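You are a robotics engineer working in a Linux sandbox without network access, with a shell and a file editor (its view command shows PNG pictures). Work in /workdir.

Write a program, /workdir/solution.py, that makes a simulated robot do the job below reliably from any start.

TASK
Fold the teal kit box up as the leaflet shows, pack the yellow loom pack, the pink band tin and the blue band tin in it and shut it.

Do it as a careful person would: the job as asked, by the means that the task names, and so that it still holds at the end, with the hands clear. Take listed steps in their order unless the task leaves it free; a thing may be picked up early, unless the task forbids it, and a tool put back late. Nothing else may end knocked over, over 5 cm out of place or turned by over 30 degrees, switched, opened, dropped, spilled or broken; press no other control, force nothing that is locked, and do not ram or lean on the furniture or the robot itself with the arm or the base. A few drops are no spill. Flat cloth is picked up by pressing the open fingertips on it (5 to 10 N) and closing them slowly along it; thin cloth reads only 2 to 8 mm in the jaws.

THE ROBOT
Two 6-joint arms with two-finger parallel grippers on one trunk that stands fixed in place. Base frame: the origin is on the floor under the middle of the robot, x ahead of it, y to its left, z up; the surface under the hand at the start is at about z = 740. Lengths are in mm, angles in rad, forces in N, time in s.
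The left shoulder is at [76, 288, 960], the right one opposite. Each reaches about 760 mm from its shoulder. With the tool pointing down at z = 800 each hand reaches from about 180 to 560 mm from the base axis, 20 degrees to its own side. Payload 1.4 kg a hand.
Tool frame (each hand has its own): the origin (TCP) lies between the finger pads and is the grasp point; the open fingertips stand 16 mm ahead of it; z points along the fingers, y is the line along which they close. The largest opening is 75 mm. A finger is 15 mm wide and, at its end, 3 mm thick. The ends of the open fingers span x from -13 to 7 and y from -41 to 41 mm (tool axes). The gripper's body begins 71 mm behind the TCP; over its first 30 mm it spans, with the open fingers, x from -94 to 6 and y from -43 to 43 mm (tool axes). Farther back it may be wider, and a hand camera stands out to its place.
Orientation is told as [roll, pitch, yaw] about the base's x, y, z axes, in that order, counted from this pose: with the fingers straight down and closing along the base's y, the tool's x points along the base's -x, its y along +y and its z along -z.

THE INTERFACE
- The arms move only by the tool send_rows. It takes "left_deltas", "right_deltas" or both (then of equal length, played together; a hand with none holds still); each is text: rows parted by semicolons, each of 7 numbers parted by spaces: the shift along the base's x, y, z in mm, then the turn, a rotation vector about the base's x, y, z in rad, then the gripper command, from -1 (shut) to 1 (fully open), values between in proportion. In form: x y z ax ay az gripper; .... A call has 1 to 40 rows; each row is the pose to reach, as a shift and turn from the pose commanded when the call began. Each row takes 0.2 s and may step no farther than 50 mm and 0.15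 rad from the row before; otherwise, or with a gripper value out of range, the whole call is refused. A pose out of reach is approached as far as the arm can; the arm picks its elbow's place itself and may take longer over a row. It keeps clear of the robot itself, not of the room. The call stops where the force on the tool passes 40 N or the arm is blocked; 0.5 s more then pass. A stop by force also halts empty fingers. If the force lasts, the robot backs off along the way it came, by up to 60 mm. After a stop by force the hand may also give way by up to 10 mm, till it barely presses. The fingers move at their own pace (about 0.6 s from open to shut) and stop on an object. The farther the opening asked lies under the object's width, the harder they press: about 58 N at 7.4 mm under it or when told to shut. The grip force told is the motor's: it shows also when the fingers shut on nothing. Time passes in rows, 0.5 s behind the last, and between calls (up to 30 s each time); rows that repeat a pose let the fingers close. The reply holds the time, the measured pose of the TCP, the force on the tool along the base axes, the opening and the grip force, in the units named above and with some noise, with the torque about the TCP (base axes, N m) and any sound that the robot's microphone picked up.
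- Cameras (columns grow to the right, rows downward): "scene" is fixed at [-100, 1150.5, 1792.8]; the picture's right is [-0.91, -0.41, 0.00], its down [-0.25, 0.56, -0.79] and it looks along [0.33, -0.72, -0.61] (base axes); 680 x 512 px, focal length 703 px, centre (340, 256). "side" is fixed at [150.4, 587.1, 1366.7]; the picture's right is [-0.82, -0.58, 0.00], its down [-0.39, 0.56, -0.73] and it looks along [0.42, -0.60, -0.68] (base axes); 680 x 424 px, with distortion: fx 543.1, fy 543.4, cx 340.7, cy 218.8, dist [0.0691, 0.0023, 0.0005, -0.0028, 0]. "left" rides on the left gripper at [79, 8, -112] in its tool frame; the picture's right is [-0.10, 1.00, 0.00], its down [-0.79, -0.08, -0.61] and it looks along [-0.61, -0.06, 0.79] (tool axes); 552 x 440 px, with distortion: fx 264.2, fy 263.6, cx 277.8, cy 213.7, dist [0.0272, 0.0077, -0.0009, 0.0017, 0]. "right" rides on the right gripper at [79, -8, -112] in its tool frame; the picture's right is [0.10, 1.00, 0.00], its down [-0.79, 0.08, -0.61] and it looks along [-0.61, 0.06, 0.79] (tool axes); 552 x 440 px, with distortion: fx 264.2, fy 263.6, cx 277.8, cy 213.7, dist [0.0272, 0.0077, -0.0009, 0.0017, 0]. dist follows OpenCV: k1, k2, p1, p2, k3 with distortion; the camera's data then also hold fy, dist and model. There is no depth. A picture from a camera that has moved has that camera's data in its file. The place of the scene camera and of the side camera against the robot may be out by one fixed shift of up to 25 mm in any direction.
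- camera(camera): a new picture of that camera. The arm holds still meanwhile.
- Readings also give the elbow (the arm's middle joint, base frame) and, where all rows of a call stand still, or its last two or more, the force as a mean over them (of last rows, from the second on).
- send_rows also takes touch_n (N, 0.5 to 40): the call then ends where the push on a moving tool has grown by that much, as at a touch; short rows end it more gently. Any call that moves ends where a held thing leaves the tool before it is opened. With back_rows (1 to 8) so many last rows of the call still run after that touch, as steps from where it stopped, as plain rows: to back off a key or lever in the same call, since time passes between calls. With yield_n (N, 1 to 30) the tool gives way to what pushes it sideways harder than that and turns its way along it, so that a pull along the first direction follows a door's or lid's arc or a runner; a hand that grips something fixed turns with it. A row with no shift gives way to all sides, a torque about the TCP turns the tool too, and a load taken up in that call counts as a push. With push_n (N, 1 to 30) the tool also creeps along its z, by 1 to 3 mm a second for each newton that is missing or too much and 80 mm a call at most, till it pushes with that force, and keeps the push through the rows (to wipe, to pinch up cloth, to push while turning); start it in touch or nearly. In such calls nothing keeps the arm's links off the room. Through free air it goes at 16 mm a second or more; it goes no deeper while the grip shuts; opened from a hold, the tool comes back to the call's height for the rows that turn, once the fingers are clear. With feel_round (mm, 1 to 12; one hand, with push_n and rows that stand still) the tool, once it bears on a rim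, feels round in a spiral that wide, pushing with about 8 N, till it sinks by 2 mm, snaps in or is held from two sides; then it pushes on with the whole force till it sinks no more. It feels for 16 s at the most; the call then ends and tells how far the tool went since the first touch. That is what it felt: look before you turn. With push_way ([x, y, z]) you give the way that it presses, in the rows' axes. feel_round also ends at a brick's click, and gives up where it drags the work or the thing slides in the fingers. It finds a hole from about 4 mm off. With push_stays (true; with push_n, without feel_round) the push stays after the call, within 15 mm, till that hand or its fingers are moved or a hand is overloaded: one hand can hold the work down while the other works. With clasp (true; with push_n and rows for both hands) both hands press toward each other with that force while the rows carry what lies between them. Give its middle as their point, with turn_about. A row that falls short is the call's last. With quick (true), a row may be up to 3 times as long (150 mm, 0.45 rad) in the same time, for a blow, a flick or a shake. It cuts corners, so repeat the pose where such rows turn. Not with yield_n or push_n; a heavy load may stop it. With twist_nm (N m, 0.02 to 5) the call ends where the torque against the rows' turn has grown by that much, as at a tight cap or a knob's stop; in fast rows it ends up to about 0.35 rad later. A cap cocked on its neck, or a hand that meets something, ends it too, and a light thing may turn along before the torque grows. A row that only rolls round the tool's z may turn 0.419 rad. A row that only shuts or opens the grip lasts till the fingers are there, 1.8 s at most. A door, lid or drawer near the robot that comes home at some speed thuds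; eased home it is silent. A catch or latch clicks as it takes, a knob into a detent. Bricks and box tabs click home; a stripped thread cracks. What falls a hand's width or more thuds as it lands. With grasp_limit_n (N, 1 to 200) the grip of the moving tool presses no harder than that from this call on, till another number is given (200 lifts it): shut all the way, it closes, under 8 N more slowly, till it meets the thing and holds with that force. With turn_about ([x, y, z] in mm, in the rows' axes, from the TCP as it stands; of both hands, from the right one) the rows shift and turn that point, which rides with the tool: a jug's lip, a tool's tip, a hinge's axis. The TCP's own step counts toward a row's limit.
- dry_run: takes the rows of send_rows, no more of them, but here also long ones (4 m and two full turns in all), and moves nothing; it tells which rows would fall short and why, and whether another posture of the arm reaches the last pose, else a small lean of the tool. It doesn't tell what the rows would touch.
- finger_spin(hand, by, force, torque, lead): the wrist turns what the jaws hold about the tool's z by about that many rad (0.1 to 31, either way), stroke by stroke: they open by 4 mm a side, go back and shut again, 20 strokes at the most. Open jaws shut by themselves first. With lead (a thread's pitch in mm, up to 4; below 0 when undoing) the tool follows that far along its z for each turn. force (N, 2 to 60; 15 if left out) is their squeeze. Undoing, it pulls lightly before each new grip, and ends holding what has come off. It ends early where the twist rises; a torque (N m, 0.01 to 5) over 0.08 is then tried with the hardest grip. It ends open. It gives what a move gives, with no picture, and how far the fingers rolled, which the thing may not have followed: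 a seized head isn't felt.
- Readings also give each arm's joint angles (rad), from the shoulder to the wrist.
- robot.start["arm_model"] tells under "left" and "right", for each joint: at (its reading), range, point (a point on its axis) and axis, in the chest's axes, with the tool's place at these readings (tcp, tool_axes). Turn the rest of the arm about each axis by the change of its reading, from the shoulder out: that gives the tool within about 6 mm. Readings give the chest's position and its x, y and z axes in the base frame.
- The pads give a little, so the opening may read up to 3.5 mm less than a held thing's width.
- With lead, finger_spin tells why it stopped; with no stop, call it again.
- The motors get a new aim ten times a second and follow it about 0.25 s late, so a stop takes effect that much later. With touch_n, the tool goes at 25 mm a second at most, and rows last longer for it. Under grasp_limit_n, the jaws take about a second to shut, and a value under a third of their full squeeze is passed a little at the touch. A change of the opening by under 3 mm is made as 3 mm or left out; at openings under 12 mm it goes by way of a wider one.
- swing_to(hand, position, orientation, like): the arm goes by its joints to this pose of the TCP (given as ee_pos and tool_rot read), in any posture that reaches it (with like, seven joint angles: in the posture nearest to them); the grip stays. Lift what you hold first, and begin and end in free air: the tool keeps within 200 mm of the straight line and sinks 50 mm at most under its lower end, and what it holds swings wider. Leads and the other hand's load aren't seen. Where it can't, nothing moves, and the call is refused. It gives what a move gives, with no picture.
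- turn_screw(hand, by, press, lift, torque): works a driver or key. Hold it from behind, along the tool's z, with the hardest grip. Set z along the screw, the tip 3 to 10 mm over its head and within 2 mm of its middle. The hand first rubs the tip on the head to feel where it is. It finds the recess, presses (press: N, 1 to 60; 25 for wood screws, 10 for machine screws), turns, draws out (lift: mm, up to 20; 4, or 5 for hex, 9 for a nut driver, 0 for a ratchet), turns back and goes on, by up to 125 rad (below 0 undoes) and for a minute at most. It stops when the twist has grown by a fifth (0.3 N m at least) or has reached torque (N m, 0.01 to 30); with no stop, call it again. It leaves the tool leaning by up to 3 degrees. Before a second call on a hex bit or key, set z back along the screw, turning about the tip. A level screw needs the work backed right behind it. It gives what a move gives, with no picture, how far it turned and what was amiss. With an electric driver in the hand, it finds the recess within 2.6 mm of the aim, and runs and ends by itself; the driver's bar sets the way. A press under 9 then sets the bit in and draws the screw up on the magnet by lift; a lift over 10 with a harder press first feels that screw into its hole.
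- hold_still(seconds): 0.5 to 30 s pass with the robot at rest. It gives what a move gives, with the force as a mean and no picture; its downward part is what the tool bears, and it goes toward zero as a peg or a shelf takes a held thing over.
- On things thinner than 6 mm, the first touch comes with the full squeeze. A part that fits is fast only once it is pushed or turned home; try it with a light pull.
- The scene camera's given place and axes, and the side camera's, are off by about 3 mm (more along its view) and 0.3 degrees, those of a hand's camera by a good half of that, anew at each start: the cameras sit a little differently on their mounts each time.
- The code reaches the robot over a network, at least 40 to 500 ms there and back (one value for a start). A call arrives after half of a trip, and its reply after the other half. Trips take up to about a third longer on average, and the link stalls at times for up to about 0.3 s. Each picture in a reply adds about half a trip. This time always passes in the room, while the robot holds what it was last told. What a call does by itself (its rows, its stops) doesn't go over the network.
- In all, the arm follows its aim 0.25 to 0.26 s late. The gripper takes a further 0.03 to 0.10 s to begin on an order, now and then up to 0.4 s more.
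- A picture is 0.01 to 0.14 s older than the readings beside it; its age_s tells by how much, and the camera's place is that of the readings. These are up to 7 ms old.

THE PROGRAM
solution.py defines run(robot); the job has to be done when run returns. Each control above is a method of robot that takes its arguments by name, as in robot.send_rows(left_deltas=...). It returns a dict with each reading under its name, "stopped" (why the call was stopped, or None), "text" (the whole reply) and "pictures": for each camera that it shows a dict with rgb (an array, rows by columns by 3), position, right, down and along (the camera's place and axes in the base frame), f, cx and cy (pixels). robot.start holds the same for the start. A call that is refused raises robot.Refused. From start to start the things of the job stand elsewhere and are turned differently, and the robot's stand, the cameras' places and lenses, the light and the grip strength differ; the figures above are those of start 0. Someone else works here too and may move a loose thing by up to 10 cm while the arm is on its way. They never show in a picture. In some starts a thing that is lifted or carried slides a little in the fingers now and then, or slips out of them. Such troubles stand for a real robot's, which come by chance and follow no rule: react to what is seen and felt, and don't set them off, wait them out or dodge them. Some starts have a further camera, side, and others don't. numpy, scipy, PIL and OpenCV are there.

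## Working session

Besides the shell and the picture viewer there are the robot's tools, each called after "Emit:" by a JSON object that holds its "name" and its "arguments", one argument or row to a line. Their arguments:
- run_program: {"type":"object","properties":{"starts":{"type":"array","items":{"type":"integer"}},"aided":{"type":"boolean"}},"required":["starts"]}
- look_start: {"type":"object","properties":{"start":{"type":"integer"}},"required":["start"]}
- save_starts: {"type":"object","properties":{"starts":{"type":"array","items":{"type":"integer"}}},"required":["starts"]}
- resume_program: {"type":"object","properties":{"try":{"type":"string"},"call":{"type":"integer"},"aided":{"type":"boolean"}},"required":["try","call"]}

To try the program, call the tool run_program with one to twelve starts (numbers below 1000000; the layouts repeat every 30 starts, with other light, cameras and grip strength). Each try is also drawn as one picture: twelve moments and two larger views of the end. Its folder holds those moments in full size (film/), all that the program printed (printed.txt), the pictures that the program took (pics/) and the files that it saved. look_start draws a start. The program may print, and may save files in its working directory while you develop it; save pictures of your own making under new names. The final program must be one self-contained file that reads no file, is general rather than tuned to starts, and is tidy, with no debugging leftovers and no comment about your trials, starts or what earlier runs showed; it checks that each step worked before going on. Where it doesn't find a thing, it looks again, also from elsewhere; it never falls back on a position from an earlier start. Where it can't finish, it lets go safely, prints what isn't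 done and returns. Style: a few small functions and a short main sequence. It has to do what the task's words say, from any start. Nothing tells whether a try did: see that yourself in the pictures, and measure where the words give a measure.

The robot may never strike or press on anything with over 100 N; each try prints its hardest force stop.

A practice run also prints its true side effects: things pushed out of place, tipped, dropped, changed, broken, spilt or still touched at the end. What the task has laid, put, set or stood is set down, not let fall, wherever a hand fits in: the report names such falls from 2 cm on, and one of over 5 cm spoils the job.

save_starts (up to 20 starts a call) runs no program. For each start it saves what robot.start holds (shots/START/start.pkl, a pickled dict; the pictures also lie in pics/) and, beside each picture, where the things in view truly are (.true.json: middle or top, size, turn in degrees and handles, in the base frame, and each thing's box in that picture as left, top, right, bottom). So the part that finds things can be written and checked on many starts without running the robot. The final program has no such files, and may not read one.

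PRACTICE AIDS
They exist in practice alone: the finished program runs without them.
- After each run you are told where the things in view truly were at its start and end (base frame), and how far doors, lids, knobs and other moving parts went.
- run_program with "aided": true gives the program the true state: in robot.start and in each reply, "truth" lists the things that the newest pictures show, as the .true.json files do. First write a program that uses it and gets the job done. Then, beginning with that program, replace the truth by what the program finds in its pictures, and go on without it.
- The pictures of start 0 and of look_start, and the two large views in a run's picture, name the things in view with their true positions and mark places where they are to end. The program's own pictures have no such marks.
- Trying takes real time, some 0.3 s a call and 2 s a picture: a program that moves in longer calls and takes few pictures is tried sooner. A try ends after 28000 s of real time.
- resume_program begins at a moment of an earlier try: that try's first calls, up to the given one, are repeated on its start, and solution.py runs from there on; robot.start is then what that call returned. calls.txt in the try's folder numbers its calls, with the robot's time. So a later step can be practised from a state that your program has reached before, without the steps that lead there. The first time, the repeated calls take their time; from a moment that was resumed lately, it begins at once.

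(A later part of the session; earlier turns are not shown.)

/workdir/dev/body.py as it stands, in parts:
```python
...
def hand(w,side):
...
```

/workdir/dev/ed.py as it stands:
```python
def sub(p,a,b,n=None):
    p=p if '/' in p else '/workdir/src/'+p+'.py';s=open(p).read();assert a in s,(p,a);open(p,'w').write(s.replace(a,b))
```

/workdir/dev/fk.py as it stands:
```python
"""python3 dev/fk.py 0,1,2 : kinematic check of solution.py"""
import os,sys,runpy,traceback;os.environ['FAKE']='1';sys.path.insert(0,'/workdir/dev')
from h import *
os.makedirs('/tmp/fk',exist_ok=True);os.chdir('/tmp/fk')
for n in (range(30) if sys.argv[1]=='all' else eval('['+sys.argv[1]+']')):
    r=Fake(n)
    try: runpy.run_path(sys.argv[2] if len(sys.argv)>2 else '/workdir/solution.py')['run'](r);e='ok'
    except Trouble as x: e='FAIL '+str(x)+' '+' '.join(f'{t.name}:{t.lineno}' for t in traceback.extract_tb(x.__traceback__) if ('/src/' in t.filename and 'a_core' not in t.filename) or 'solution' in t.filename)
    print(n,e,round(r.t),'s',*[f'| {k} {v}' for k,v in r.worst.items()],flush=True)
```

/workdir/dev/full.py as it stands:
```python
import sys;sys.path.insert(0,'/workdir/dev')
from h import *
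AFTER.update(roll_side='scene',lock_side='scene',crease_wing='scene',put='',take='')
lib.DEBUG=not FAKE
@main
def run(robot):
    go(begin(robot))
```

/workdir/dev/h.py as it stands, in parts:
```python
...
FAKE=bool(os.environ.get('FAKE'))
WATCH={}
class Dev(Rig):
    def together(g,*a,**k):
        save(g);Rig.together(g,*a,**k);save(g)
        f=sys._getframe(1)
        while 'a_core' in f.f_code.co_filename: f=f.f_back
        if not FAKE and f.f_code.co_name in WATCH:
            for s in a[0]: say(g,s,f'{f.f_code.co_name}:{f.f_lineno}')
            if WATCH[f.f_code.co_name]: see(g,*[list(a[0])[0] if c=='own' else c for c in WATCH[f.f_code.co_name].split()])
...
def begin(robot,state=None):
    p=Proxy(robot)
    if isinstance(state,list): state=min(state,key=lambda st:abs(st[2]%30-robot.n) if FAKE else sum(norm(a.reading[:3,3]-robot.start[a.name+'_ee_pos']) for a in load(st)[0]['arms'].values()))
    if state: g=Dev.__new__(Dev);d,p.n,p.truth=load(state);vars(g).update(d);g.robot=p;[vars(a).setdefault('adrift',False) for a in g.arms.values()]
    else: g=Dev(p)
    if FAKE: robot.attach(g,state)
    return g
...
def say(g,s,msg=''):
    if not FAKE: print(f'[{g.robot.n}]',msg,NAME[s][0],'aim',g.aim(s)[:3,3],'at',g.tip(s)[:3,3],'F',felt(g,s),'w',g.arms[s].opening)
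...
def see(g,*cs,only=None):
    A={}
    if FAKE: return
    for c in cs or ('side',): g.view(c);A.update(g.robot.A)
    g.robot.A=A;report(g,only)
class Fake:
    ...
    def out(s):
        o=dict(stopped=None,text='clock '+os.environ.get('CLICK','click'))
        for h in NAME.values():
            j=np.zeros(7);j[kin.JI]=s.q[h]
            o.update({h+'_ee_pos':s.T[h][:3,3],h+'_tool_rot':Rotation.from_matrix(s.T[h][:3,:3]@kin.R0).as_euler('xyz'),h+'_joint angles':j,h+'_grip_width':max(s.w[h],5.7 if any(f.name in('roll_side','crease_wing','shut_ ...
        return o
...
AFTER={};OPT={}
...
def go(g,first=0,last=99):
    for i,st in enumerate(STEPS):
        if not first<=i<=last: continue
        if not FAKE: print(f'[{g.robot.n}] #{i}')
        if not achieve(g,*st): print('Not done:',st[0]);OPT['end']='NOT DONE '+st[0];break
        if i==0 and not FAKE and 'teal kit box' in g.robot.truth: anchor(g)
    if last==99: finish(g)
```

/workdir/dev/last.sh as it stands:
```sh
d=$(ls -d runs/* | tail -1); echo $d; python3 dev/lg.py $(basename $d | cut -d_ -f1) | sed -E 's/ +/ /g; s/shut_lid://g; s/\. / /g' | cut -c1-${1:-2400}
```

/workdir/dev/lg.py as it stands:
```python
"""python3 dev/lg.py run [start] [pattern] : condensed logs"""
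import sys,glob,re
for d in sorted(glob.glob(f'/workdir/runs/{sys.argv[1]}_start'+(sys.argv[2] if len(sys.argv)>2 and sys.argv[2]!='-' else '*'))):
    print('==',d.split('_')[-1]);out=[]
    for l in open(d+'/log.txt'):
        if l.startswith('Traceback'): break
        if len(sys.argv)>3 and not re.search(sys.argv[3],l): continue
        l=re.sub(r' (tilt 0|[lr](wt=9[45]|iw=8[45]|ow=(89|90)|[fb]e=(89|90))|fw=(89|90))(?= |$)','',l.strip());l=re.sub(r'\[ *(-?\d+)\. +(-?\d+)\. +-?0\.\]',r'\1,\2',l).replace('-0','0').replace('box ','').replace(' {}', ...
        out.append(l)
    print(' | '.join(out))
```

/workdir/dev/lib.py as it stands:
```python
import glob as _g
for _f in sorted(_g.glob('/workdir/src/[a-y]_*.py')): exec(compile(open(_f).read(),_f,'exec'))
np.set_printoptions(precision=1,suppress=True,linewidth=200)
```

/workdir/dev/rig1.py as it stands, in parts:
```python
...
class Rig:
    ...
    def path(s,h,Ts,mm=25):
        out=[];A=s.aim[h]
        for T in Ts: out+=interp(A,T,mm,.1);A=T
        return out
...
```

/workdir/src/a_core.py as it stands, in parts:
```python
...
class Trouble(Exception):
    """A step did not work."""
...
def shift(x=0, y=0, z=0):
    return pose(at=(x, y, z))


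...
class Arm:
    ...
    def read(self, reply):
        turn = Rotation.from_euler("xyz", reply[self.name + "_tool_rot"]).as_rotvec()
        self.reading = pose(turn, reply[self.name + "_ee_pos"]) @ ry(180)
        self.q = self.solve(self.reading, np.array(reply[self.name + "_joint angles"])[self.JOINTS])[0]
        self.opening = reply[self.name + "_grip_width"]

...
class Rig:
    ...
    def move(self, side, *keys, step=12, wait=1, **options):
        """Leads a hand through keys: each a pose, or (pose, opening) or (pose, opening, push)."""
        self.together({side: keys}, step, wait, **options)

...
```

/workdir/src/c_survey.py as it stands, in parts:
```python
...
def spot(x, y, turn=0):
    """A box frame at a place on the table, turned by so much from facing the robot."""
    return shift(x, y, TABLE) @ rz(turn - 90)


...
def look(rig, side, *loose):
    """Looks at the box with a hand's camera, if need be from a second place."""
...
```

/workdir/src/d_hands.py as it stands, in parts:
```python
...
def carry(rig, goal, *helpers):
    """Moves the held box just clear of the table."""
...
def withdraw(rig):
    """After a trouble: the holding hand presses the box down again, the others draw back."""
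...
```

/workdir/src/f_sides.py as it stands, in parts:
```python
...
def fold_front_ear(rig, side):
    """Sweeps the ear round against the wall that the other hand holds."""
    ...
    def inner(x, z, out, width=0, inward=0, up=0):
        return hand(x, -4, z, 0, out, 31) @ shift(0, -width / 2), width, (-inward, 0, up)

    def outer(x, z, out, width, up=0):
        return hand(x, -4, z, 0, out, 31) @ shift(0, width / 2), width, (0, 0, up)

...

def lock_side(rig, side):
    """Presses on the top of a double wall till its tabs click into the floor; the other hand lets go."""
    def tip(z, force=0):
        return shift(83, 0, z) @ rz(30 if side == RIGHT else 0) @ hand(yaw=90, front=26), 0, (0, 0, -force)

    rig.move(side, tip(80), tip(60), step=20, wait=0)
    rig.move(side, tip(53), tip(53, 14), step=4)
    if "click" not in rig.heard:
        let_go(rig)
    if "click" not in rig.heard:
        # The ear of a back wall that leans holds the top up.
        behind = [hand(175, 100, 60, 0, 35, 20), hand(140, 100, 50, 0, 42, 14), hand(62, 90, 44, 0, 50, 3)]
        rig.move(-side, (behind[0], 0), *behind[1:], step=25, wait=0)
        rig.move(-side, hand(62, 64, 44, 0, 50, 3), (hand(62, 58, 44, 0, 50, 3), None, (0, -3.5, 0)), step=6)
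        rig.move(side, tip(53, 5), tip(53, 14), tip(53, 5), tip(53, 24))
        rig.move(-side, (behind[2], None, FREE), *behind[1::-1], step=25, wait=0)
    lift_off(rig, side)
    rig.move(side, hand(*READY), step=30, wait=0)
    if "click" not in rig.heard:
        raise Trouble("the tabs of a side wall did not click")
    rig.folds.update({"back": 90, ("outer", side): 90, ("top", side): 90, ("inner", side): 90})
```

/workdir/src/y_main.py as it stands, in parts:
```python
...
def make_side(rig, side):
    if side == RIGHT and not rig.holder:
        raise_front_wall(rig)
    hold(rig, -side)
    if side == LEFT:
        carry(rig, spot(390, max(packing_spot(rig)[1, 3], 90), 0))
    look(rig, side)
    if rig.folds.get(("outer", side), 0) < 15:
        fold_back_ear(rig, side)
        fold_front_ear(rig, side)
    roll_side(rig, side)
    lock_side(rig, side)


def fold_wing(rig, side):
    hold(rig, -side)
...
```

```bash
cd /workdir && python3 - <<'E'
import sys;sys.path.insert(0,'/workdir/dev')
from ed import sub
sub('f_sides','''    if "click" in rig.heard:
        rig.move(side, outer(84, 22, -16, 0), inner(76, 22, -12, 26), step=15, wait=0)
    else:
        # The hand keeps pushing while it opens, or the grip would draw the tabs out again.
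        rig.move(side, outer(84, 22, -16, 0, -14), outer(84, 22, -24, 0, -14), step=6, wait=2)
        rig.move(side, inner(80, 22, -24, 28, 0, -4), inner(76, 22, -18, 28), step=6, wait=0)
    rig.move(side, inner(71, 26, 0, 26), inner(71, 70, 5, 26), step=15, wait=0)
''','''    rig.move(side, outer(84, 22, -16, 0), inner(76, 22, -12, 26), inner(71, 26, 0, 26), inner(71, 70, 5, 26), step=15, wait=0)
''')
sub('f_sides','''def roll_side(rig, side):''','''def push_back_wall(rig, side, force):
    """Pushes the back wall upright from behind: while it leans back, its ear holds the side wall's top up."""
    rig.move(side, (hand(*READY), 0, FREE), *BEHIND, step=25, wait=0)
    rig.move(side, hand(62, 66, 44, 0, 50, 3), (hand(62, 58, 44, 0, 50, 3), None, (0, -force, 0)), step=6)


def leave_back_wall(rig, side):
    rig.move(side, (BEHIND[-1], None, FREE), *BEHIND[-2::-1], hand(*READY), step=25, wait=0)


def roll_side(rig, side):''')
sub('f_sides','''        # The ear of a back wall that leans holds the top up.
        behind = [hand(175, 100, 60, 0, 35, 20), hand(140, 100, 50, 0, 42, 14), hand(62, 90, 44, 0, 50, 3)]
        rig.move(-side, (behind[0], 0), *behind[1:], step=25, wait=0)
        rig.move(-side, hand(62, 64, 44, 0, 50, 3), (hand(62, 58, 44, 0, 50, 3), None, (0, -3.5, 0)), step=6)
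        rig.move(side, tip(53, 5), tip(53, 14), tip(53, 5), tip(53, 24))
        rig.move(-side, (behind[2], None, FREE), *behind[1::-1], step=25, wait=0)
''','''        push_back_wall(rig, -side, 3.5)
        rig.move(side, tip(53, 5), tip(53, 14), tip(53, 5), tip(53, 24))
        leave_back_wall(rig, -side)
''')
sub('f_sides','''def fold_back_ear(rig, side):''','''BEHIND = hand(175, 100, 60, 0, 35, 20), hand(140, 100, 50, 0, 42, 14), hand(62, 90, 44, 0, 50, 3)


def fold_back_ear(rig, side):''')
sub('y_main','''        fold_front_ear(rig, side)
''','''        fold_front_ear(rig, side)
    elif side == RIGHT:
        push_back_wall(rig, side, 1.5)
        leave_back_wall(rig, side)
''')
sub('e_walls','y - 51)) > 152','y - 51)) > 154')
E
cat > solution.py <<'E'
import sys;sys.path.insert(0,'/workdir/dev')
from h import *
WATCH.update(push_back_wall='scene',leave_back_wall='scene')
AFTER.update(roll_side='scene',lock_side='scene')
lib.DEBUG=not FAKE
@main
def run(robot):
    g=begin(robot,(130,274,54));withdraw(g);look(g,RIGHT,('outer',RIGHT));withdraw(g);go(g,5,5)
E
HIT=1 python3 dev/fk.py 24
```

```text
24 ok 65 s | push_back_wall:44r r/rlw/base:-8 r/rlw/palm:-10 | roll_side:72r r/riw/base2:-7 | roll_side:75l r/riw/base2:-8 r/riw/base:-8 | roll_side:82r r/riw/base:-3 | roll_side:83r r/riw/base:-0 r/riw/base2:-3
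```

Emit:
{"name": "resume_program", "arguments": {
  "try": "130_start54",
  "call": 274,
  "aided": true
}}

```text
start 54: the program ran to its end; ended at 547 s after 170 calls; force stops 0; side effects: kit box front is still touched; kit box right inner is still touched; picture: runs/131_start54/film.png
truly, at the start (base frame, mm): teal kit box middle [396.0, 155.0, 741.0], turned -73.0 degrees; yellow loom pack middle [390.0, -260.0, 758.0], turned -168.0 degrees; teal kit box inside top [400.0, 157.0, 742.0], turned -73.0 degrees; pink band tin middle [358.0, -114.0, 757.0], turned -168.0 degrees; blue band tin middle [374.0, -187.0, 757.0], turned -168.0 degrees; party goods board middle [374.0, -187.0, 744.0], turned -168.0 degrees; teal kit box front wall middle [323.0, 134.0, 741.0], turned to 0.0 degrees (shut 90.0, open 0.0); teal kit box left front ear middle [294.0, 235.0, 741.0], turned to -0.0 degrees (shut 90.0, open 0.0); teal kit box left outer wall middle [364.0, 262.0, 741.0], turned to -0.0 degrees (shut 90.0, open 0.0); teal kit box back wall middle [469.0, 177.0, 741.0], turned to -0.0 degrees (shut 90.0, open 0.0); teal kit box left wall top middle [356.0, 288.0, 741.0], turned to -0.0 degrees (shut 90.0, open 0.0); teal kit box right front ear middle [355.0, 33.0, 741.0], turned to -0.0 degrees (shut 90.0, open 0.0); teal kit box left back ear middle [437.0, 278.0, 741.0], turned to 0.0 degrees (shut 90.0, open 0.0); teal kit box right outer wall middle [428.0, 49.0, 741.0], turned to -0.0 degrees (shut 90.0, open 0.0); teal kit box left inner wall middle [348.0, 313.0, 741.0], turned to -0.0 degrees (shut 90.0, open 0.0); teal kit box right wall top middle [436.0, 23.0, 741.0], turned to -0.0 degrees (shut 90.0, open 0.0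)
truly, at the end (base frame, mm): teal kit box middle [380.0, 165.0, 741.0], turned -80.0 degrees; teal kit box inside top [384.0, 166.0, 742.0], turned -80.0 degrees; pink band tin middle [358.0, -114.0, 757.0], turned -168.0 degrees; blue band tin middle [374.0, -187.0, 757.0], turned -168.0 degrees; teal kit box right inner wall middle [395.0, 80.0, 790.0], turned to 77.7 degrees (shut 90.0, open 0.0); teal kit box right wall top middle [399.0, 56.0, 787.0], turned to 40.7 degrees (shut 90.0, open 0.0); teal kit box left front ear middle [324.0, 258.0, 765.0], turned to 34.6 degrees (shut 90.0, open 0.0); teal kit box right front ear middle [352.0, 94.0, 765.0], turned to 146.4 degrees (shut 90.0, open 0.0); teal kit box right outer wall middle [397.0, 68.0, 763.0], turned to 59.5 degrees (shut 90.0, open 0.0); teal kit box front wall middle [329.0, 156.0, 766.0], turned to 89.0 degrees (shut 90.0, open 0.0); teal kit box right back ear middle [430.0, 108.0, 764.0], turned to 150.3 degrees (shut 90.0, open 0.0); teal kit box right lid wing middle [446.0, 79.0, 843.0], turned to 1.4 degrees (shut 90.0, open 0.0); teal kit box left outer wall middle [360.0, 274.0, 741.0], turned to 1.0 degrees (shut 90.0, open 0.0); teal kit box lid middle [430.0, 174.0, 841.0], turned to -0.1 degrees (shut 90.0, open 0.0); teal kit box back wall middle [430.0, 174.0, 766.0], turned to 90.0 degrees (shut 90.0, open 0.0); teal kit box left wall top middle [356.0, 301.0, 742.0], turned to 0.7 degrees (shut 90.0, open 0.0)
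truly, parts that move: teal kit box front wall turns from 90 (shut) to 0 (open) degrees: 0 at the start, 0 to 90.9 on the way, 89 at the end; teal kit box left front ear turns from 90 (shut) to 0 (open) degrees: -0 at the start, -0 to 34.6 on the way, 34.6 at the end; teal kit box left outer wall turns from 90 (shut) to 0 (open) degrees: -0 at the start, -0 to 4.3 on the way, 1 at the end; teal kit box back wall turns from 90 (shut) to 0 (open) degrees: -0 at the start, -0 to 92.1 on the way, 90 at the end; teal kit box left wall top turns from 90 (shut) to 0 (open) degrees: -0 at the start, -0 to 0.8 on the way, 0.7 at the end; teal kit box right front ear turns from 90 (shut) to 0 (open) degrees: -0 at the start, -0 to 149.7 on the way, 146.4 at the end; teal kit box left back ear turns from 90 (shut) to 0 (open) degrees: 0 at the start, -17.1 to 0 on the way, -12.3 at the end; teal kit box right outer wall turns from 90 (shut) to 0 (open) degrees: -0 at the start, -0 to 90.6 on the way, 59.5 at the end
NOT DONE fold and lock the right side
Trying to fold and lock the right side: a side wall did not roll over
at make_side:52 roll_side:77
Trying to fold and lock the right side: a side wall did not roll over
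at make_side:52 roll_side:77
Trying to fold and lock the right side: a side wall did not roll over
at make_side:52 roll_side:77
Trying to fold and lock the right side: a side wall did not roll over
at make_side:52 roll_side:77
```

```bash
cd /workdir && sh dev/last.sh 5000 | sed -E 's/ (lbe|lfe|llw)=-?[0-9]+//g; s/roll_side://g' | tail -c 2200
```

```text
 44.] at [62 53.3 40.7] F [ 0.3 -1.2 0.6] w 0.0 | [298] -1,-3 -2 bw=92 fw=88 rbe=88 riw=66 row=52 rwt=44 | [300] leave_back_wall:48 r aim [190 -25 110.] at [191 -26.1 110.6] F [0.3 0.8 0.9] w 0.0 | [301] -1,-3 -2 bw=89 fw=88 riw=66 rwt=44 | [301] > roll_side 1 | Trying to fold and lock the right side: a side wall did not roll over | at make_side:52 77 | agreeing 159 {row: 52} [326] 2,0 0 bw=89 | agreeing 160 [335] 2,0 0 bw=89 | [337] push_back_wall:43 r aim [62 90 44.] at [60.9 89.1 45.9] F [ 1.1 -1 0.7] w 0.0 | [338] 2,0 0 bw=89 riw=66 row=51 rwt=41 | [340] push_back_wall:44 r aim [62 58 44.] at [63.6 56.6 45.5] F [0 -2 -1.5] w 0.0 | [341] [2 0 2.] 0 tilt 2 bw=92 fw=91 rfe=92 riw=66 row=51 rwt=41 | [343] leave_back_wall:48 r aim [190 -25 110.] at [191.2 -27 108.6] F [ 0.1 0.3 0.2] w 0.0 | [344] 2,0 0 bw=89 riw=66 rwt=41 | [344] > roll_side 1 | Trying to fold and lock the right side: a side wall did not roll over | at make_side:52 77 | agreeing 172 {row: 47} [369] 1,0 0 bw=87 | agreeing 174 [378] 1,0 0 bw=87 | [380] push_back_wall:43 r aim [62 90 44.] at [62.9 90.6 45.4] F [0.1 0.3 0.9] w 0.0 | [381] 1,0 0 bw=87 riw=66 row=45 rwt=43 | [383] push_back_wall:44 r aim [62 58 44.] at [62.3 55.1 45.3] F [ 0.1 -1.6 -1 ] w 0.0 | [384] [ 1 0 2.] 0 tilt 2 bw=92 fw=91 rfe=92 riw=66 row=45 rwt=43 | [386] leave_back_wall:48 r aim [190 -25 110.] at [192.5 -26.6 108 ] F [ 0 0.4 0.3] w 0.0 | [387] 1,0 0 bw=89 riw=66 rwt=43 | [387] >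 roll_side 1 | Trying to fold and lock the right side: a side wall did not roll over | at make_side:52 77 | agreeing 189 {row: 52} [412] 1,0 -1 bw=87 riw=66 | agreeing 190 [421] 1,0 -1 bw=87 riw=66 | [423] push_back_wall:43 r aim [62 90 44.] at [63.6 88.9 45.7] F [0.3 0.2 -1.3] w 0.0 | [424] 1,0 -1 bw=87 riw=66 row=52 rwt=42 | [426] push_back_wall:44 r aim [62 58 44.] at [64.1 56.3 44.6] F [0.4 -1.7 -1.6] w 0.0 | [427] [ 2 0 1.] -1 tilt 1 bw=92 rfe=92 riw=66 row=52 rwt=42 | [429] leave_back_wall:48 r aim [190 -25 110.] at [191.9 -25.5 110 ] F [0.4 0.8 0.9] w 0.0 | [430] 2,0 -1 bw=89 riw=66 rwt=42 | [430] > roll_side 1 | Trying to fold and lock the right side: a side wall did not roll over | at make_side:52 77 | Not done: fold and lock the right side
```

```bash
cd /workdir && python3 - <<'E'
s=open('src/f_sides.py').read()
a=s.index('def roll_side(rig, side):');b=s.index('def lock_side(rig, side):')
s=s[:a]+'''def inner_tip(x, z, out, width=0, inward=0, up=0):
    """A hand astride a side wall, given by the place of its inner fingertip."""
    return hand(x, -4, z, 0, out, 31) @ shift(0, -width / 2), width, (-inward, 0, up)


def outer_tip(x, z, out, width, inward=0, up=0):
    return hand(x, -4, z, 0, out, 31) @ shift(0, width / 2), width, (-inward, 0, up)


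def raise_side(rig, side):
    """Tilts the box to get a finger under a flat side flap, raises that and turns its end over the ears."""
    def under(wall, top):
        """A point of the inner wall's underside at these angles of the creases."""
        return (85.7 + 50 * cos(wall) + 4.7 * cos(wall + top / 2) + 30 * cos(wall + top),
                0.75 + 50 * sin(wall) + 4.7 * sin(wall + top / 2) + 30 * sin(wall + top))

    grip = rig.aim(-side)
    rig.move(side, inner_tip(205, 70, 35), inner_tip(205, 12, 45), step=25, wait=0)
    rig.move(-side, (grip, None, FREE), shift(85, 0, 6) @ ry(5) @ shift(-85) @ grip, step=8)
    rig.move(side, inner_tip(178, 12, 45), step=10, wait=0)
    rig.move(-side, grip, (grip, None, (0, 0, -15)), step=8)
    rig.move(side, inner_tip(165, 25, 45), inner_tip(*under(30, 18), 45, 0, 0.5, 0.5),
             inner_tip(*under(50, 28), 42, 0, 1), inner_tip(*under(70, 35), 35, 0, 1.3))
    rig.move(side, inner_tip(*under(88, 45), 30, 20, 1.5, -0.5), inner_tip(*under(91, 70), 30, 42, 1, -1.5),
             inner_tip(53, 50, 30, 42, 0.5, -2), step=10, wait=0)
    rig.folds.update({("outer", side): 60, ("top", side): 44, ("inner", side): 66})


def raise_side_again(rig, side):
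    """Pushes a wall that has sprung open upright with one finger, and its end down with the other."""
    rig.move(side, outer_tip(175, 70, 40, 75), outer_tip(140, 18, 45, 75), step=25, wait=0)
    rig.move(side, outer_tip(105, 24, 45, 75, 0.5), outer_tip(89, 26, 45, 75, 1.5), outer_tip(89, 26, 36, 60, 1.5, -0.5),
             outer_tip(89, 25, 28, 48, 1, -1.5), step=8, wait=0)


def pinch_side(rig, side):
    """Pinches the double wall together over the ears and shears it down, so that its tabs enter their slots."""
    grip, rig.heard = rig.aim(-side), ""
    rig.move(side, inner_tip(55, 35, 20, 36, 0, -2), inner_tip(64, 24, 8, 24, 0, -1.5), step=10)
    pinch = (outer_tip(87, 22, -3, 17), outer_tip(87, 22, 4, 12, up=0.5), outer_tip(86.5, 22, 12, 0, up=0.5),
             outer_tip(84, 22, 0, 0, up=-2))
    rig.together({side: pinch, -side: [(grip, None, (0, 0, -force)) for force in (6, 6, 6, 15)]}, step=6, wait=2)
    if not 4 < rig.arms[side].opening < 7.5:
        raise Trouble("a side wall did not roll over")
    rig.box = rig.box @ shift(side * (rig.tip(side)[0, 3] - 83.3))
    if rig.box[1, 3] > 185:
        carry(rig, spot(385, 175, 10), side)
    rig.move(side, outer_tip(84, 22, -16, 0, up=-5), step=6, wait=2)
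    rig.move(side, outer_tip(84, 22, -16, 0), inner_tip(76, 22, -12, 26), inner_tip(71, 26, 0, 26),
             inner_tip(71, 70, 5, 26), step=15, wait=0)
    if "click" not in rig.heard:
        look(rig, side, ("outer", side))
        if rig.folds["outer", side] < 80:
            raise Trouble("a side wall sprang open")


'''+s[b:]
open('src/f_sides.py','w').write(s)
import sys;sys.path.insert(0,'/workdir/dev')
from ed import sub
sub('y_main','''    if rig.folds.get(("outer", side), 0) < 15:
        fold_back_ear(rig, side)
        fold_front_ear(rig, side)
    elif side == RIGHT:
        push_back_wall(rig, side, 1.5)
        leave_back_wall(rig, side)
    roll_side(rig, side)
''','''    if ("inner", side) not in rig.folds:
        fold_back_ear(rig, side)
        fold_front_ear(rig, side)
        raise_side(rig, side)
    else:
        if side == RIGHT:
            push_back_wall(rig, side, 1.5)
            leave_back_wall(rig, side)
        raise_side_again(rig, side)
    pinch_side(rig, side)
''')
sub('/workdir/dev/h.py',"f.name in('roll_side',","f.name in('pinch_side',")
sub('/workdir/dev/full.py',"roll_side='scene'","raise_side='',pinch_side='scene'")
E
cat > solution.py <<'E'
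import sys;sys.path.insert(0,'/workdir/dev')
from h import *
WATCH.update(raise_side_again='scene',pinch_side='scene')
AFTER.update(lock_side='scene')
lib.DEBUG=not FAKE
@main
def run(robot):
    g=begin(robot,(131,301,54));g.folds.update({('top',1):44,('inner',1):66});raise_side_again(g,1);pinch_side(g,1);lock_side(g,1)
E
HIT=1 python3 dev/fk.py 24
```

```text
24 ok 31 s
```

Emit:
{"name": "resume_program", "arguments": {
  "try": "131_start54",
  "call": 301,
  "aided": true
}}

```text
start 54: the program ran to its end; ended at 385 s after 21 calls; force stops 0; side effects: kit box front is still touched; picture: runs/132_start54/film.png
truly, at the start (base frame, mm): teal kit box middle [396.0, 155.0, 741.0], turned -73.0 degrees; yellow loom pack middle [390.0, -260.0, 758.0], turned -168.0 degrees; teal kit box inside top [400.0, 157.0, 742.0], turned -73.0 degrees; pink band tin middle [358.0, -114.0, 757.0], turned -168.0 degrees; blue band tin middle [374.0, -187.0, 757.0], turned -168.0 degrees; party goods board middle [374.0, -187.0, 744.0], turned -168.0 degrees; teal kit box front wall middle [323.0, 134.0, 741.0], turned to 0.0 degrees (shut 90.0, open 0.0); teal kit box left front ear middle [294.0, 235.0, 741.0], turned to -0.0 degrees (shut 90.0, open 0.0); teal kit box left outer wall middle [364.0, 262.0, 741.0], turned to -0.0 degrees (shut 90.0, open 0.0); teal kit box back wall middle [469.0, 177.0, 741.0], turned to -0.0 degrees (shut 90.0, open 0.0); teal kit box left wall top middle [356.0, 288.0, 741.0], turned to -0.0 degrees (shut 90.0, open 0.0); teal kit box right front ear middle [355.0, 33.0, 741.0], turned to -0.0 degrees (shut 90.0, open 0.0); teal kit box left back ear middle [437.0, 278.0, 741.0], turned to 0.0 degrees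 (shut 90.0, open 0.0); teal kit box right outer wall middle [428.0, 49.0, 741.0], turned to -0.0 degrees (shut 90.0, open 0.0); teal kit box left inner wall middle [348.0, 313.0, 741.0], turned to -0.0 degrees (shut 90.0, open 0.0); teal kit box right wall top middle [436.0, 23.0, 741.0], turned to -0.0 degrees (shut 90.0, open 0.0)
truly, at the end (base frame, mm): teal kit box middle [384.0, 162.0, 745.0], turned -80.0 degrees; yellow loom pack middle [390.0, -260.0, 758.0], turned -168.0 degrees; teal kit box inside top [388.0, 163.0, 746.0], turned -80.0 degrees; pink band tin middle [358.0, -114.0, 757.0], turned -168.0 degrees; teal kit box left front ear middle [328.0, 256.0, 764.0], turned to 34.7 degrees (shut 90.0, open 0.0); teal kit box front wall middle [333.0, 154.0, 769.0], turned to 88.1 degrees (shut 90.0, open 0.0); teal kit box left outer wall middle [366.0, 271.0, 741.0], turned to 2.5 degrees (shut 90.0, open 0.0); teal kit box left wall top middle [361.0, 298.0, 741.0], turned to 0.7 degrees (shut 90.0, open 0.0); teal kit box left lid wing middle [412.0, 264.0, 843.0], turned to 38.9 degrees (shut 90.0, open 0.0); teal kit box left back ear middle [423.0, 276.0, 763.0], turned to -13.5 degrees (shut 90.0, open 0.0); teal kit box back wall middle [436.0, 172.0, 770.0], turned to 87.3 degrees (shut 90.0, open 0.0); teal kit box left inner wall middle [357.0, 324.0, 742.0], turned to 0.6 degrees (shut 90.0, open 0.0); teal kit box right inner wall middle [400.0, 73.0, 800.0], turned to 66.4 degrees (shut 90.0, open 0.0); teal kit box right lid wing middle [454.0, 81.0, 850.0], turned to 0.8 degrees (shut 90.0, open 0.0); teal kit box lid middle [439.0, 175.0, 844.0], turned to -0.0 degrees (shut 90.0, open 0.0); teal kit box right wall top middle [404.0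, 49.0, 792.0], turned to 43.9 degrees (shut 90.0, open 0.0)
truly, parts that move: teal kit box front wall turns from 90 (shut) to 0 (open) degrees: 0 at the start, 0 to 88.1 on the way, 88.1 at the end; teal kit box left front ear turns from 90 (shut) to 0 (open) degrees: -0 at the start, -0 to 34.7 on the way, 34.7 at the end; teal kit box left outer wall turns from 90 (shut) to 0 (open) degrees: -0 at the start, -0 to 4.3 on the way, 2.5 at the end; teal kit box back wall turns from 90 (shut) to 0 (open) degrees: -0 at the start, -0 to 92.1 on the way, 87.3 at the end; teal kit box left wall top turns from 90 (shut) to 0 (open) degrees: -0 at the start, -0 to 0.8 on the way, 0.7 at the end; teal kit box right front ear turns from 90 (shut) to 0 (open) degrees: -0 at the start, -0 to 91.2 on the way, 88.7 at the end; teal kit box left back ear turns from 90 (shut) to 0 (open) degrees: 0 at the start, -13.5 to 0 on the way, -13.5 at the end; teal kit box right outer wall turns from 90 (shut) to 0 (open) degrees: -0 at the start, -0 to 90.6 on the way, 69.5 at the end
Trouble a side wall sprang open run:8 pinch_side:104
```

```bash
cd /workdir && sh dev/last.sh 5000 | sed -E 's/ (lbe|lfe|llw)=-?[0-9]+//g; s/(pinch_side|raise_side_again)://g' | tail -c 2200
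```

```text
runs/132_start54
== start54
[303] 81 r aim [113.5 -4 44.5] at [112.9 -7.6 43.9] F [ 0.3 0.1 -1.2] w 74.8 | [304] -1,-3 -2 fw=88 rbe=88 riw=66 row=52 rwt=44 | [306] 82 r aim [67.8 -4 36.3] at [70 -8.6 34.6] F [-1.2 0.7 -2.9] w 47.9 | [307] -1,-3 -2 bw=88 fw=88 rfe=91 riw=73 row=78 rwt=46 | [309] 89 r aim [75.9 -4 22.3] at [78.5 -9.6 18.1] F [ 1.1 0.1 0.9] w 24.1 | [310] -1,-3 -2 bw=87 fw=88 riw=98 row=88 rwt=61 | [312] 92 r aim [84 -4 22.] at [86.8 -8.5 19.4] F [ 0.8 0.3 -1.6] w 5.4 | [312] 92 l aim [ 46.6 -62.9 37 ] at [ 46.4 -59.9 35.3] F [ 1.6 0.5 -11.6] w 1.4 | [313] 2,-5 -2 bw=87 fw=88 riw=109 rwt=71 | [315] 98 r aim [84 -4 22.] at [80.2 -4.4 30.4] F [ 2.3 1.4 -5.1] w 8.2 | [316] [-3 -2 6.] 0 tilt 4 bw=87 fw=88 low=4 riw=103 row=91 rwt=78 | [318] 99 r aim [84 -4 68.9] at [87 -7.3 66.3] F [ 0.7 0.1 0.3] w 25.8 | [319] [-3 -4 4.] -1 tilt 3 fw=88 low=3 rbe=88 riw=66 row=70 rwt=44 | agreeing 165 {row: 44} [322] [ 8 -1 4.] 0 tilt 2 bw=87 fw=88 riw=66
```

```bash
cd /workdir && cat > solution.py <<'E'
import sys;sys.path.insert(0,'/workdir/dev')
from h import *
lib.DEBUG=not FAKE
def show(g,m):
    say(g,1,m);see(g,'scene','side',only='row rwt riw bw fw')
    if not FAKE: print({k:g.robot.A.get(k) for k in('row','rwt','riw','rfe','rbe')})
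@main
def run(robot):
    g=begin(robot,(127,262,48));side=1;raise_side(g,1);grip=g.aim(-1);g.heard=''
    g.move(side, inner_tip(55, 35, 20, 36, 0, -2), inner_tip(64, 24, 8, 24, 0, -1.5), step=10);show(g,'in')
    for k,f in zip((outer_tip(87, 22, -3, 17), outer_tip(87, 22, 4, 12, up=0.5), outer_tip(86.5, 22, 12, 0, up=0.5),outer_tip(84, 22, 0, 0, up=-2)),(6,6,6,15)):
        g.together({1:[k],-1:[(grip,None,(0,0,-f))]},step=6,wait=1);show(g,'pinch')
    g.box = g.box @ shift(side * (g.tip(side)[0, 3] - 83.3))
    for o in (-5,-9,-13,-16):
        g.move(side, outer_tip(84, 22, o, 0, up=-2+o*3/16), step=6, wait=1);show(g,str(o))
E
python3 dev/fk.py 18
```

```text
18 ok 28 s
```

Emit:
{"name": "resume_program", "arguments": {
  "try": "127_start48",
  "call": 262,
  "aided": true
}}

```text
start 48: the program ran to its end; ended at 343 s after 50 calls; force stops 0; side effects: kit box front is still touched; kit box right side is still touched; kit box right inner is still touched; picture: runs/133_start48/film.png
truly, at the start (base frame, mm): teal kit box middle [318.0, 115.0, 741.0], turned -107.0 degrees; yellow loom pack middle [420.0, -313.0, 758.0], turned -121.0 degrees; teal kit box inside top [322.0, 114.0, 742.0], turned -107.0 degrees; pink band tin middle [291.0, -236.0, 757.0], turned -121.0 degrees; blue band tin middle [355.0, -275.0, 757.0], turned -121.0 degrees; party goods board middle [355.0, -275.0, 744.0], turned -121.0 degrees; teal kit box right outer wall middle [285.0, 9.0, 741.0], turned to -0.0 degrees (shut 90.0, open 0.0); teal kit box right front ear middle [216.0, 37.0, 741.0], turned to -0.0 degrees (shut 90.0, open 0.0); teal kit box right wall top middle [277.0, -17.0, 741.0], turned to -0.0 degrees (shut 90.0, open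 0.0); teal kit box front wall middle [246.0, 138.0, 741.0], turned to 0.0 degrees (shut 90.0, open 0.0); teal kit box right inner wall middle [270.0, -42.0, 741.0], turned to -0.0 degrees (shut 90.0, open 0.0); teal kit box right back ear middle [358.0, -7.0, 741.0], turned to 0.0 degrees (shut 90.0, open 0.0); teal kit box back wall middle [391.0, 93.0, 741.0], turned to -0.0 degrees (shut 90.0, open 0.0); teal kit box left front ear middle [278.0, 238.0, 741.0], turned to -0.0 degrees (shut 90.0, open 0.0); teal kit box right lid wing middle [436.0, -21.0, 741.0], turned to 0.0 degrees (shut 90.0, open 0.0); teal kit box left outer wall middle [351.0, 222.0, 741.0], turned to -0.0 degrees (shut 90.0, open 0.0)
truly, at the end (base frame, mm): teal kit box middle [383.0, 84.0, 742.0], turned -86.0 degrees; yellow loom pack middle [420.0, -313.0, 758.0], turned -121.0 degrees; teal kit box inside top [387.0, 85.0, 743.0], turned -86.0 degrees; pink band tin middle [291.0, -236.0, 757.0], turned -121.0 degrees; blue band tin middle [355.0, -275.0, 757.0], turned -121.0 degrees; teal kit box right inner wall middle [389.0, 4.0, 769.0], turned to 87.5 degrees (shut 90.0, open 0.0); teal kit box right outer wall middle [389.0, -1.0, 768.0], turned to 90.5 degrees (shut 90.0, open 0.0); teal kit box right wall top middle [389.0, 2.0, 793.0], turned to 93.1 degrees (shut 90.0, open 0.0); teal kit box right front ear middle [360.0, -1.0, 767.0], turned to 89.9 degrees (shut 90.0, open 0.0); teal kit box right back ear middle [420.0, 4.0, 768.0], turned to 90.0 degrees (shut 90.0, open 0.0); teal kit box left front ear middle [337.0, 183.0, 764.0], turned to 33.7 degrees (shut 90.0, open 0.0); teal kit box front wall middle [332.0, 81.0, 767.0], turned to 89.4 degrees (shut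 90.0, open 0.0); teal kit box left outer wall middle [375.0, 195.0, 741.0], turned to 0.9 degrees (shut 90.0, open 0.0); teal kit box right lid wing middle [449.0, -6.0, 845.0], turned to -0.2 degrees (shut 90.0, open 0.0); teal kit box left wall top middle [373.0, 222.0, 741.0], turned to 0.8 degrees (shut 90.0, open 0.0); teal kit box back wall middle [436.0, 88.0, 767.0], turned to 85.4 degrees (shut 90.0, open 0.0)
truly, parts that move: teal kit box right outer wall turns from 90 (shut) to 0 (open) degrees: -0 at the start, -0 to 90.5 on the way, 90.5 at the end; teal kit box right front ear turns from 90 (shut) to 0 (open) degrees: -0 at the start, -0 to 172 on the way, 89.9 at the end; teal kit box right wall top turns from 90 (shut) to 0 (open) degrees: -0 at the start, -0.4 to 97.2 on the way, 93.1 at the end; teal kit box front wall turns from 90 (shut) to 0 (open) degrees: 0 at the start, 0 to 89.7 on the way, 89.4 at the end; teal kit box right inner wall turns from 90 (shut) to 0 (open) degrees: -0 at the start, -0 to 106.3 on the way, 87.5 at the end; teal kit box right back ear turns from 90 (shut) to 0 (open) degrees: 0 at the start, -41.3 to 172 on the way, 90 at the end; teal kit box back wall turns from 90 (shut) to 0 (open) degrees: -0 at the start, -0 to 156.9 on the way, 85.4 at the end; teal kit box left front ear turns from 90 (shut) to 0 (open) degrees: -0 at the start, -0 to 84.6 on the way, 33.7 at the end
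finished
```

```bash
cd /workdir && sh dev/last.sh 5000 | sed -E 's/ (lbe|lfe|llw)=-?[0-9]+//g; s/(pinch_side|raise_side_again)://g; s/ (row|rwt|riw)=[0-9]+//g' | tail -c 2600; cat runs/127_start54/calls.txt | sed -n '1,3p' | cut -c1-300
```

```text
runs/133_start48
== start48
[276] in r aim [75.9 -4 22.3] at [71.3 -3.5 24.4] F [ 0.7 0 -1.6] w 23.9 | [278] -3,-2 0 bw=85 | {row: 89.3, rwt: 94.9, riw: 56.7, rfe: 90.7, rbe: 89.4} | [280] pinch r aim [78.5 -4 21.6] at [73.1 -3.4 24.8] F [ 0.6 0.6 0.9] w 16.7 | [282] -3,-2 0 bw=85 | {row: 89.9, rwt: 97.2, riw: 65.8, rfe: 90.7, rbe: 90.2} | ! 284 stopped in row 3 (right hand): the held thing left the tool; the commanded pose is now the measured one | [286] pinch r aim [81 -4 22.4] at [77.1 -1.9 25.1] F [ 0.3 0.1 0 ] w 11.0 | [288] -3,-2 0 bw=85 | {row: 89.1, rwt: 81.0, riw: 90.2, rfe: 89.4, rbe: 89.3} | [290] pinch r aim [86.5 -4 22 ] at [83.5 -4.4 26.5] F [-3 1.5 -4.5] w 9.5 | [292] [ 3 -3 1.] -1 tilt 1 bw=85 | {row: 89.4, rwt: 69.5, riw: 106.3, rfe: 89.4, rbe: 89.4} | [294] pinch r aim [84 -4 22.] at [84.3 -4.8 24.1] F [ 0 0.6 -3.3] w 5.7 | [296] 3,-3 0 bw=85 | {row: 89.9, rwt: 75.6, riw: 104.8, rfe: 89.5, rbe: 89.5} | [298] -5 r aim [84 -4 22.] at [82.8 -4.7 23.9] F [ 0.9 0.6 -2.6] w 6.1 | [300] 2,-3 0 bw=85 | {row: 90.5, rwt: 77.7, riw: 102.7, rfe: 89.9, rbe: 90.0} | [302] -9 r aim [84 -4 22.] at [82.4 -4.1 23.8] F [ 1.4 0.3 -2.2] w 7.2 | [304] 1,-2 0 bw=85 | {row: 90.5, rwt: 81.9, riw: 98.7, rfe: 89.9, rbe: 90.0} | ! 306 heard: click | [306] -13 r aim [84 -4 22.] at [81.2 -2.8 24.4] F [ 1.6 0.2 -2.4] w 8.7 | [308] -1,-1 0 bw=85 | {row: 90.5, rwt: 87.5, riw: 93.1, rfe: 89.9, rbe: 90.0} | [310] -16 r aim [84 -4 22.] at [81.1 -2.7 25.4] F [ 1.5 0.5 -3.3] w 10.3 | [312] [-1 -1 1.] 0 tilt 1 bw=85 | {row: 90.5, rwt: 93.1, riw: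 87.5, rfe: 89.9, rbe: 90.0}
1 0.8 s dry_run
2 2.6 s send_rows
3 2.8 s dry_run
```

```bash
cd /workdir && python3 - <<'E'
import sys;sys.path.insert(0,'/workdir/dev')
from ed import sub
sub('f_sides','''    rig.move(side, outer_tip(84, 22, -16, 0, up=-5), step=6, wait=2)
    rig.move(side, outer_tip(84, 22, -16, 0), inner_tip(76, 22, -12, 26), inner_tip(71, 26, 0, 26),
             inner_tip(71, 70, 5, 26), step=15, wait=0)
''','''    for lean, force in ((-16, 5), (-24, 13), (-32, 14)):
        rig.move(side, outer_tip(84, 22, lean, 0, up=-force), step=6, wait=2)
        if "click" in rig.heard or side == LEFT:
            break
    rig.move(side, outer_tip(84, 22, lean, 0), inner_tip(76, 22, lean + 4, 18 - lean / 2), inner_tip(71, 26, 0, 26),
             inner_tip(71, 70, 5, 26), step=15, wait=0)
''')
E
cat > solution.py <<'E'
import sys;sys.path.insert(0,'/workdir/dev')
from h import *
WATCH.update(pinch_side='scene')
AFTER.update(lock_side='scene')
lib.DEBUG=not FAKE
@main
def run(robot):
    g=begin(robot,(127,238,54));raise_side(g,1);pinch_side(g,1);lock_side(g,1)
E
CLICK=no HIT=1 python3 dev/fk.py 24
```

```text
24 FAIL a side wall sprang open run:8 pinch_side:107 32 s | pinch_side:99r wrist68 arms7 wrist39 | pinch_side:102r arms7 wrist39
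```

Emit:
{"name": "resume_program", "arguments": {
  "try": "127_start54",
  "call": 238,
  "aided": true
}}

```text
start 54: the program ran to its end; ended at 343 s after 36 calls; force stops 0; side effects: kit box front is still touched; picture: runs/134_start54/film.png
truly, at the start (base frame, mm): teal kit box middle [396.0, 155.0, 741.0], turned -73.0 degrees; yellow loom pack middle [390.0, -260.0, 758.0], turned -168.0 degrees; teal kit box inside top [400.0, 157.0, 742.0], turned -73.0 degrees; pink band tin middle [358.0, -114.0, 757.0], turned -168.0 degrees; blue band tin middle [374.0, -187.0, 757.0], turned -168.0 degrees; party goods board middle [374.0, -187.0, 744.0], turned -168.0 degrees; teal kit box front wall middle [323.0, 134.0, 741.0], turned to 0.0 degrees (shut 90.0, open 0.0); teal kit box left front ear middle [294.0, 235.0, 741.0], turned to -0.0 degrees (shut 90.0, open 0.0); teal kit box left outer wall middle [364.0, 262.0, 741.0], turned to -0.0 degrees (shut 90.0, open 0.0); teal kit box back wall middle [469.0, 177.0, 741.0], turned to -0.0 degrees (shut 90.0, open 0.0); teal kit box left wall top middle [356.0, 288.0, 741.0], turned to -0.0 degrees (shut 90.0, open 0.0); teal kit box right front ear middle [355.0, 33.0, 741.0], turned to -0.0 degrees (shut 90.0, open 0.0); teal kit box left back ear middle [437.0, 278.0, 741.0], turned to 0.0 degrees (shut 90.0, open 0.0); teal kit box right outer wall middle [428.0, 49.0, 741.0], turned to -0.0 degrees (shut 90.0, open 0.0); teal kit box left inner wall middle [348.0, 313.0, 741.0], turned to -0.0 degrees (shut 90.0, open 0.0); teal kit box right wall top middle [436.0, 23.0, 741.0], turned to -0.0 degrees (shut 90.0, open 0.0)
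truly, at the end (base frame, mm): teal kit box middle [383.0, 163.0, 741.0], turned -81.0 degrees; yellow loom pack middle [390.0, -260.0, 758.0], turned -168.0 degrees; teal kit box inside top [387.0, 164.0, 742.0], turned -81.0 degrees; pink band tin middle [358.0, -114.0, 757.0], turned -168.0 degrees; blue band tin middle [374.0, -187.0, 757.0], turned -168.0 degrees; teal kit box left front ear middle [328.0, 257.0, 765.0], turned to 34.6 degrees (shut 90.0, open 0.0); teal kit box front wall middle [332.0, 155.0, 766.0], turned to 88.5 degrees (shut 90.0, open 0.0); teal kit box left outer wall middle [365.0, 273.0, 741.0], turned to 1.0 degrees (shut 90.0, open 0.0); teal kit box left wall top middle [361.0, 299.0, 742.0], turned to 0.8 degrees (shut 90.0, open 0.0); teal kit box left lid wing middle [410.0, 261.0, 843.0], turned to 38.9 degrees (shut 90.0, open 0.0); teal kit box back wall middle [434.0, 171.0, 766.0], turned to 88.1 degrees (shut 90.0, open 0.0); teal kit box left back ear middle [423.0, 276.0, 764.0], turned to -16.3 degrees (shut 90.0, open 0.0); teal kit box left inner wall middle [356.0, 326.0, 743.0], turned to 0.6 degrees (shut 90.0, open 0.0); teal kit box right lid wing middle [453.0, 77.0, 843.0], turned to -1.1 degrees (shut 90.0, open 0.0); teal kit box lid middle [437.0, 172.0, 841.0], turned to -0.0 degrees (shut 90.0, open 0.0); teal kit box right wall top middle [397.0, 80.0, 791.0], turned to 88.3 degrees (shut 90.0, open 0.0)
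truly, parts that move: teal kit box front wall turns from 90 (shut) to 0 (open) degrees: 0 at the start, 0 to 88.7 on the way, 88.5 at the end; teal kit box left front ear turns from 90 (shut) to 0 (open) degrees: -0 at the start, -0 to 34.6 on the way, 34.6 at the end; teal kit box left outer wall turns from 90 (shut) to 0 (open) degrees: -0 at the start, -0 to 3 on the way, 1 at the end; teal kit box back wall turns from 90 (shut) to 0 (open) degrees: -0 at the start, -0 to 88.1 on the way, 88.1 at the end; teal kit box left wall top turns from 90 (shut) to 0 (open) degrees: -0 at the start, -0 to 0.8 on the way, 0.8 at the end; teal kit box right front ear turns from 90 (shut) to 0 (open) degrees: -0 at the start, -0 to 91.7 on the way, 89.4 at the end; teal kit box left back ear turns from 90 (shut) to 0 (open) degrees: 0 at the start, -17.7 to 0 on the way, -16.3 at the end; teal kit box right outer wall turns from 90 (shut) to 0 (open) degrees: -0 at the start, -0 to 90.6 on the way, 89.4 at the end
finished
```

```bash
cd /workdir && sh dev/last.sh 5000 | sed -E 's/ (lbe|lfe|llw)=-?[0-9]+//g; s/(pinch_side|raise_side_again)://g' | tail -c 2200
```

```text
runs/134_start54
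== start54
[252] 89 r aim [75.9 -4 22.3] at [75.3 -6.3 20.2] F [ 0.5 0 0.9] w 24.1 | [253] -1,-7 -1 bw=82 rfe=92 riw=83 rwt=71 | [255] 92 r aim [84 -4 22.] at [85.8 -6.8 19.3] F [0 0.4 -1.5] w 5.8 | [255] 92 l aim [ 46 -62.7 36 ] at [ 46.5 -60.4 35.7] F [ 0.2 0.2 -14.4] w 1.4 | [256] 2,-6 -1 bw=83 riw=110 rwt=70 | [258] 99 r aim [84 -4 22.] at [82.4 -4 27 ] F [ 1.7 1.1 -4.1] w 9.5 | [259] [-2 -4 4.] 0 tilt 3 bw=83 low=3 riw=100 row=91 rwt=81 | ! 261 heard: click | [261] 99 r aim [84 -4 22.] at [83.3 -4.6 24.8] F [ 1.6 0.9 -10.9] w 13.9 | [262] [-3 -3 4.] 0 tilt 3 bw=83 low=3 riw=93 row=91 rwt=88 | [264] 102 r aim [84 -4 68.9] at [86.2 -3.6 69.6] F [ 0 0.2 0.4] w 26.9 | [265] [-3 -4 2.] 0 tilt 1 fw=88 riw=95 rwt=84 | [265] > lock_side 1 | [274] -3,-4 -1 bw=88 fw=88 rwt=88
```

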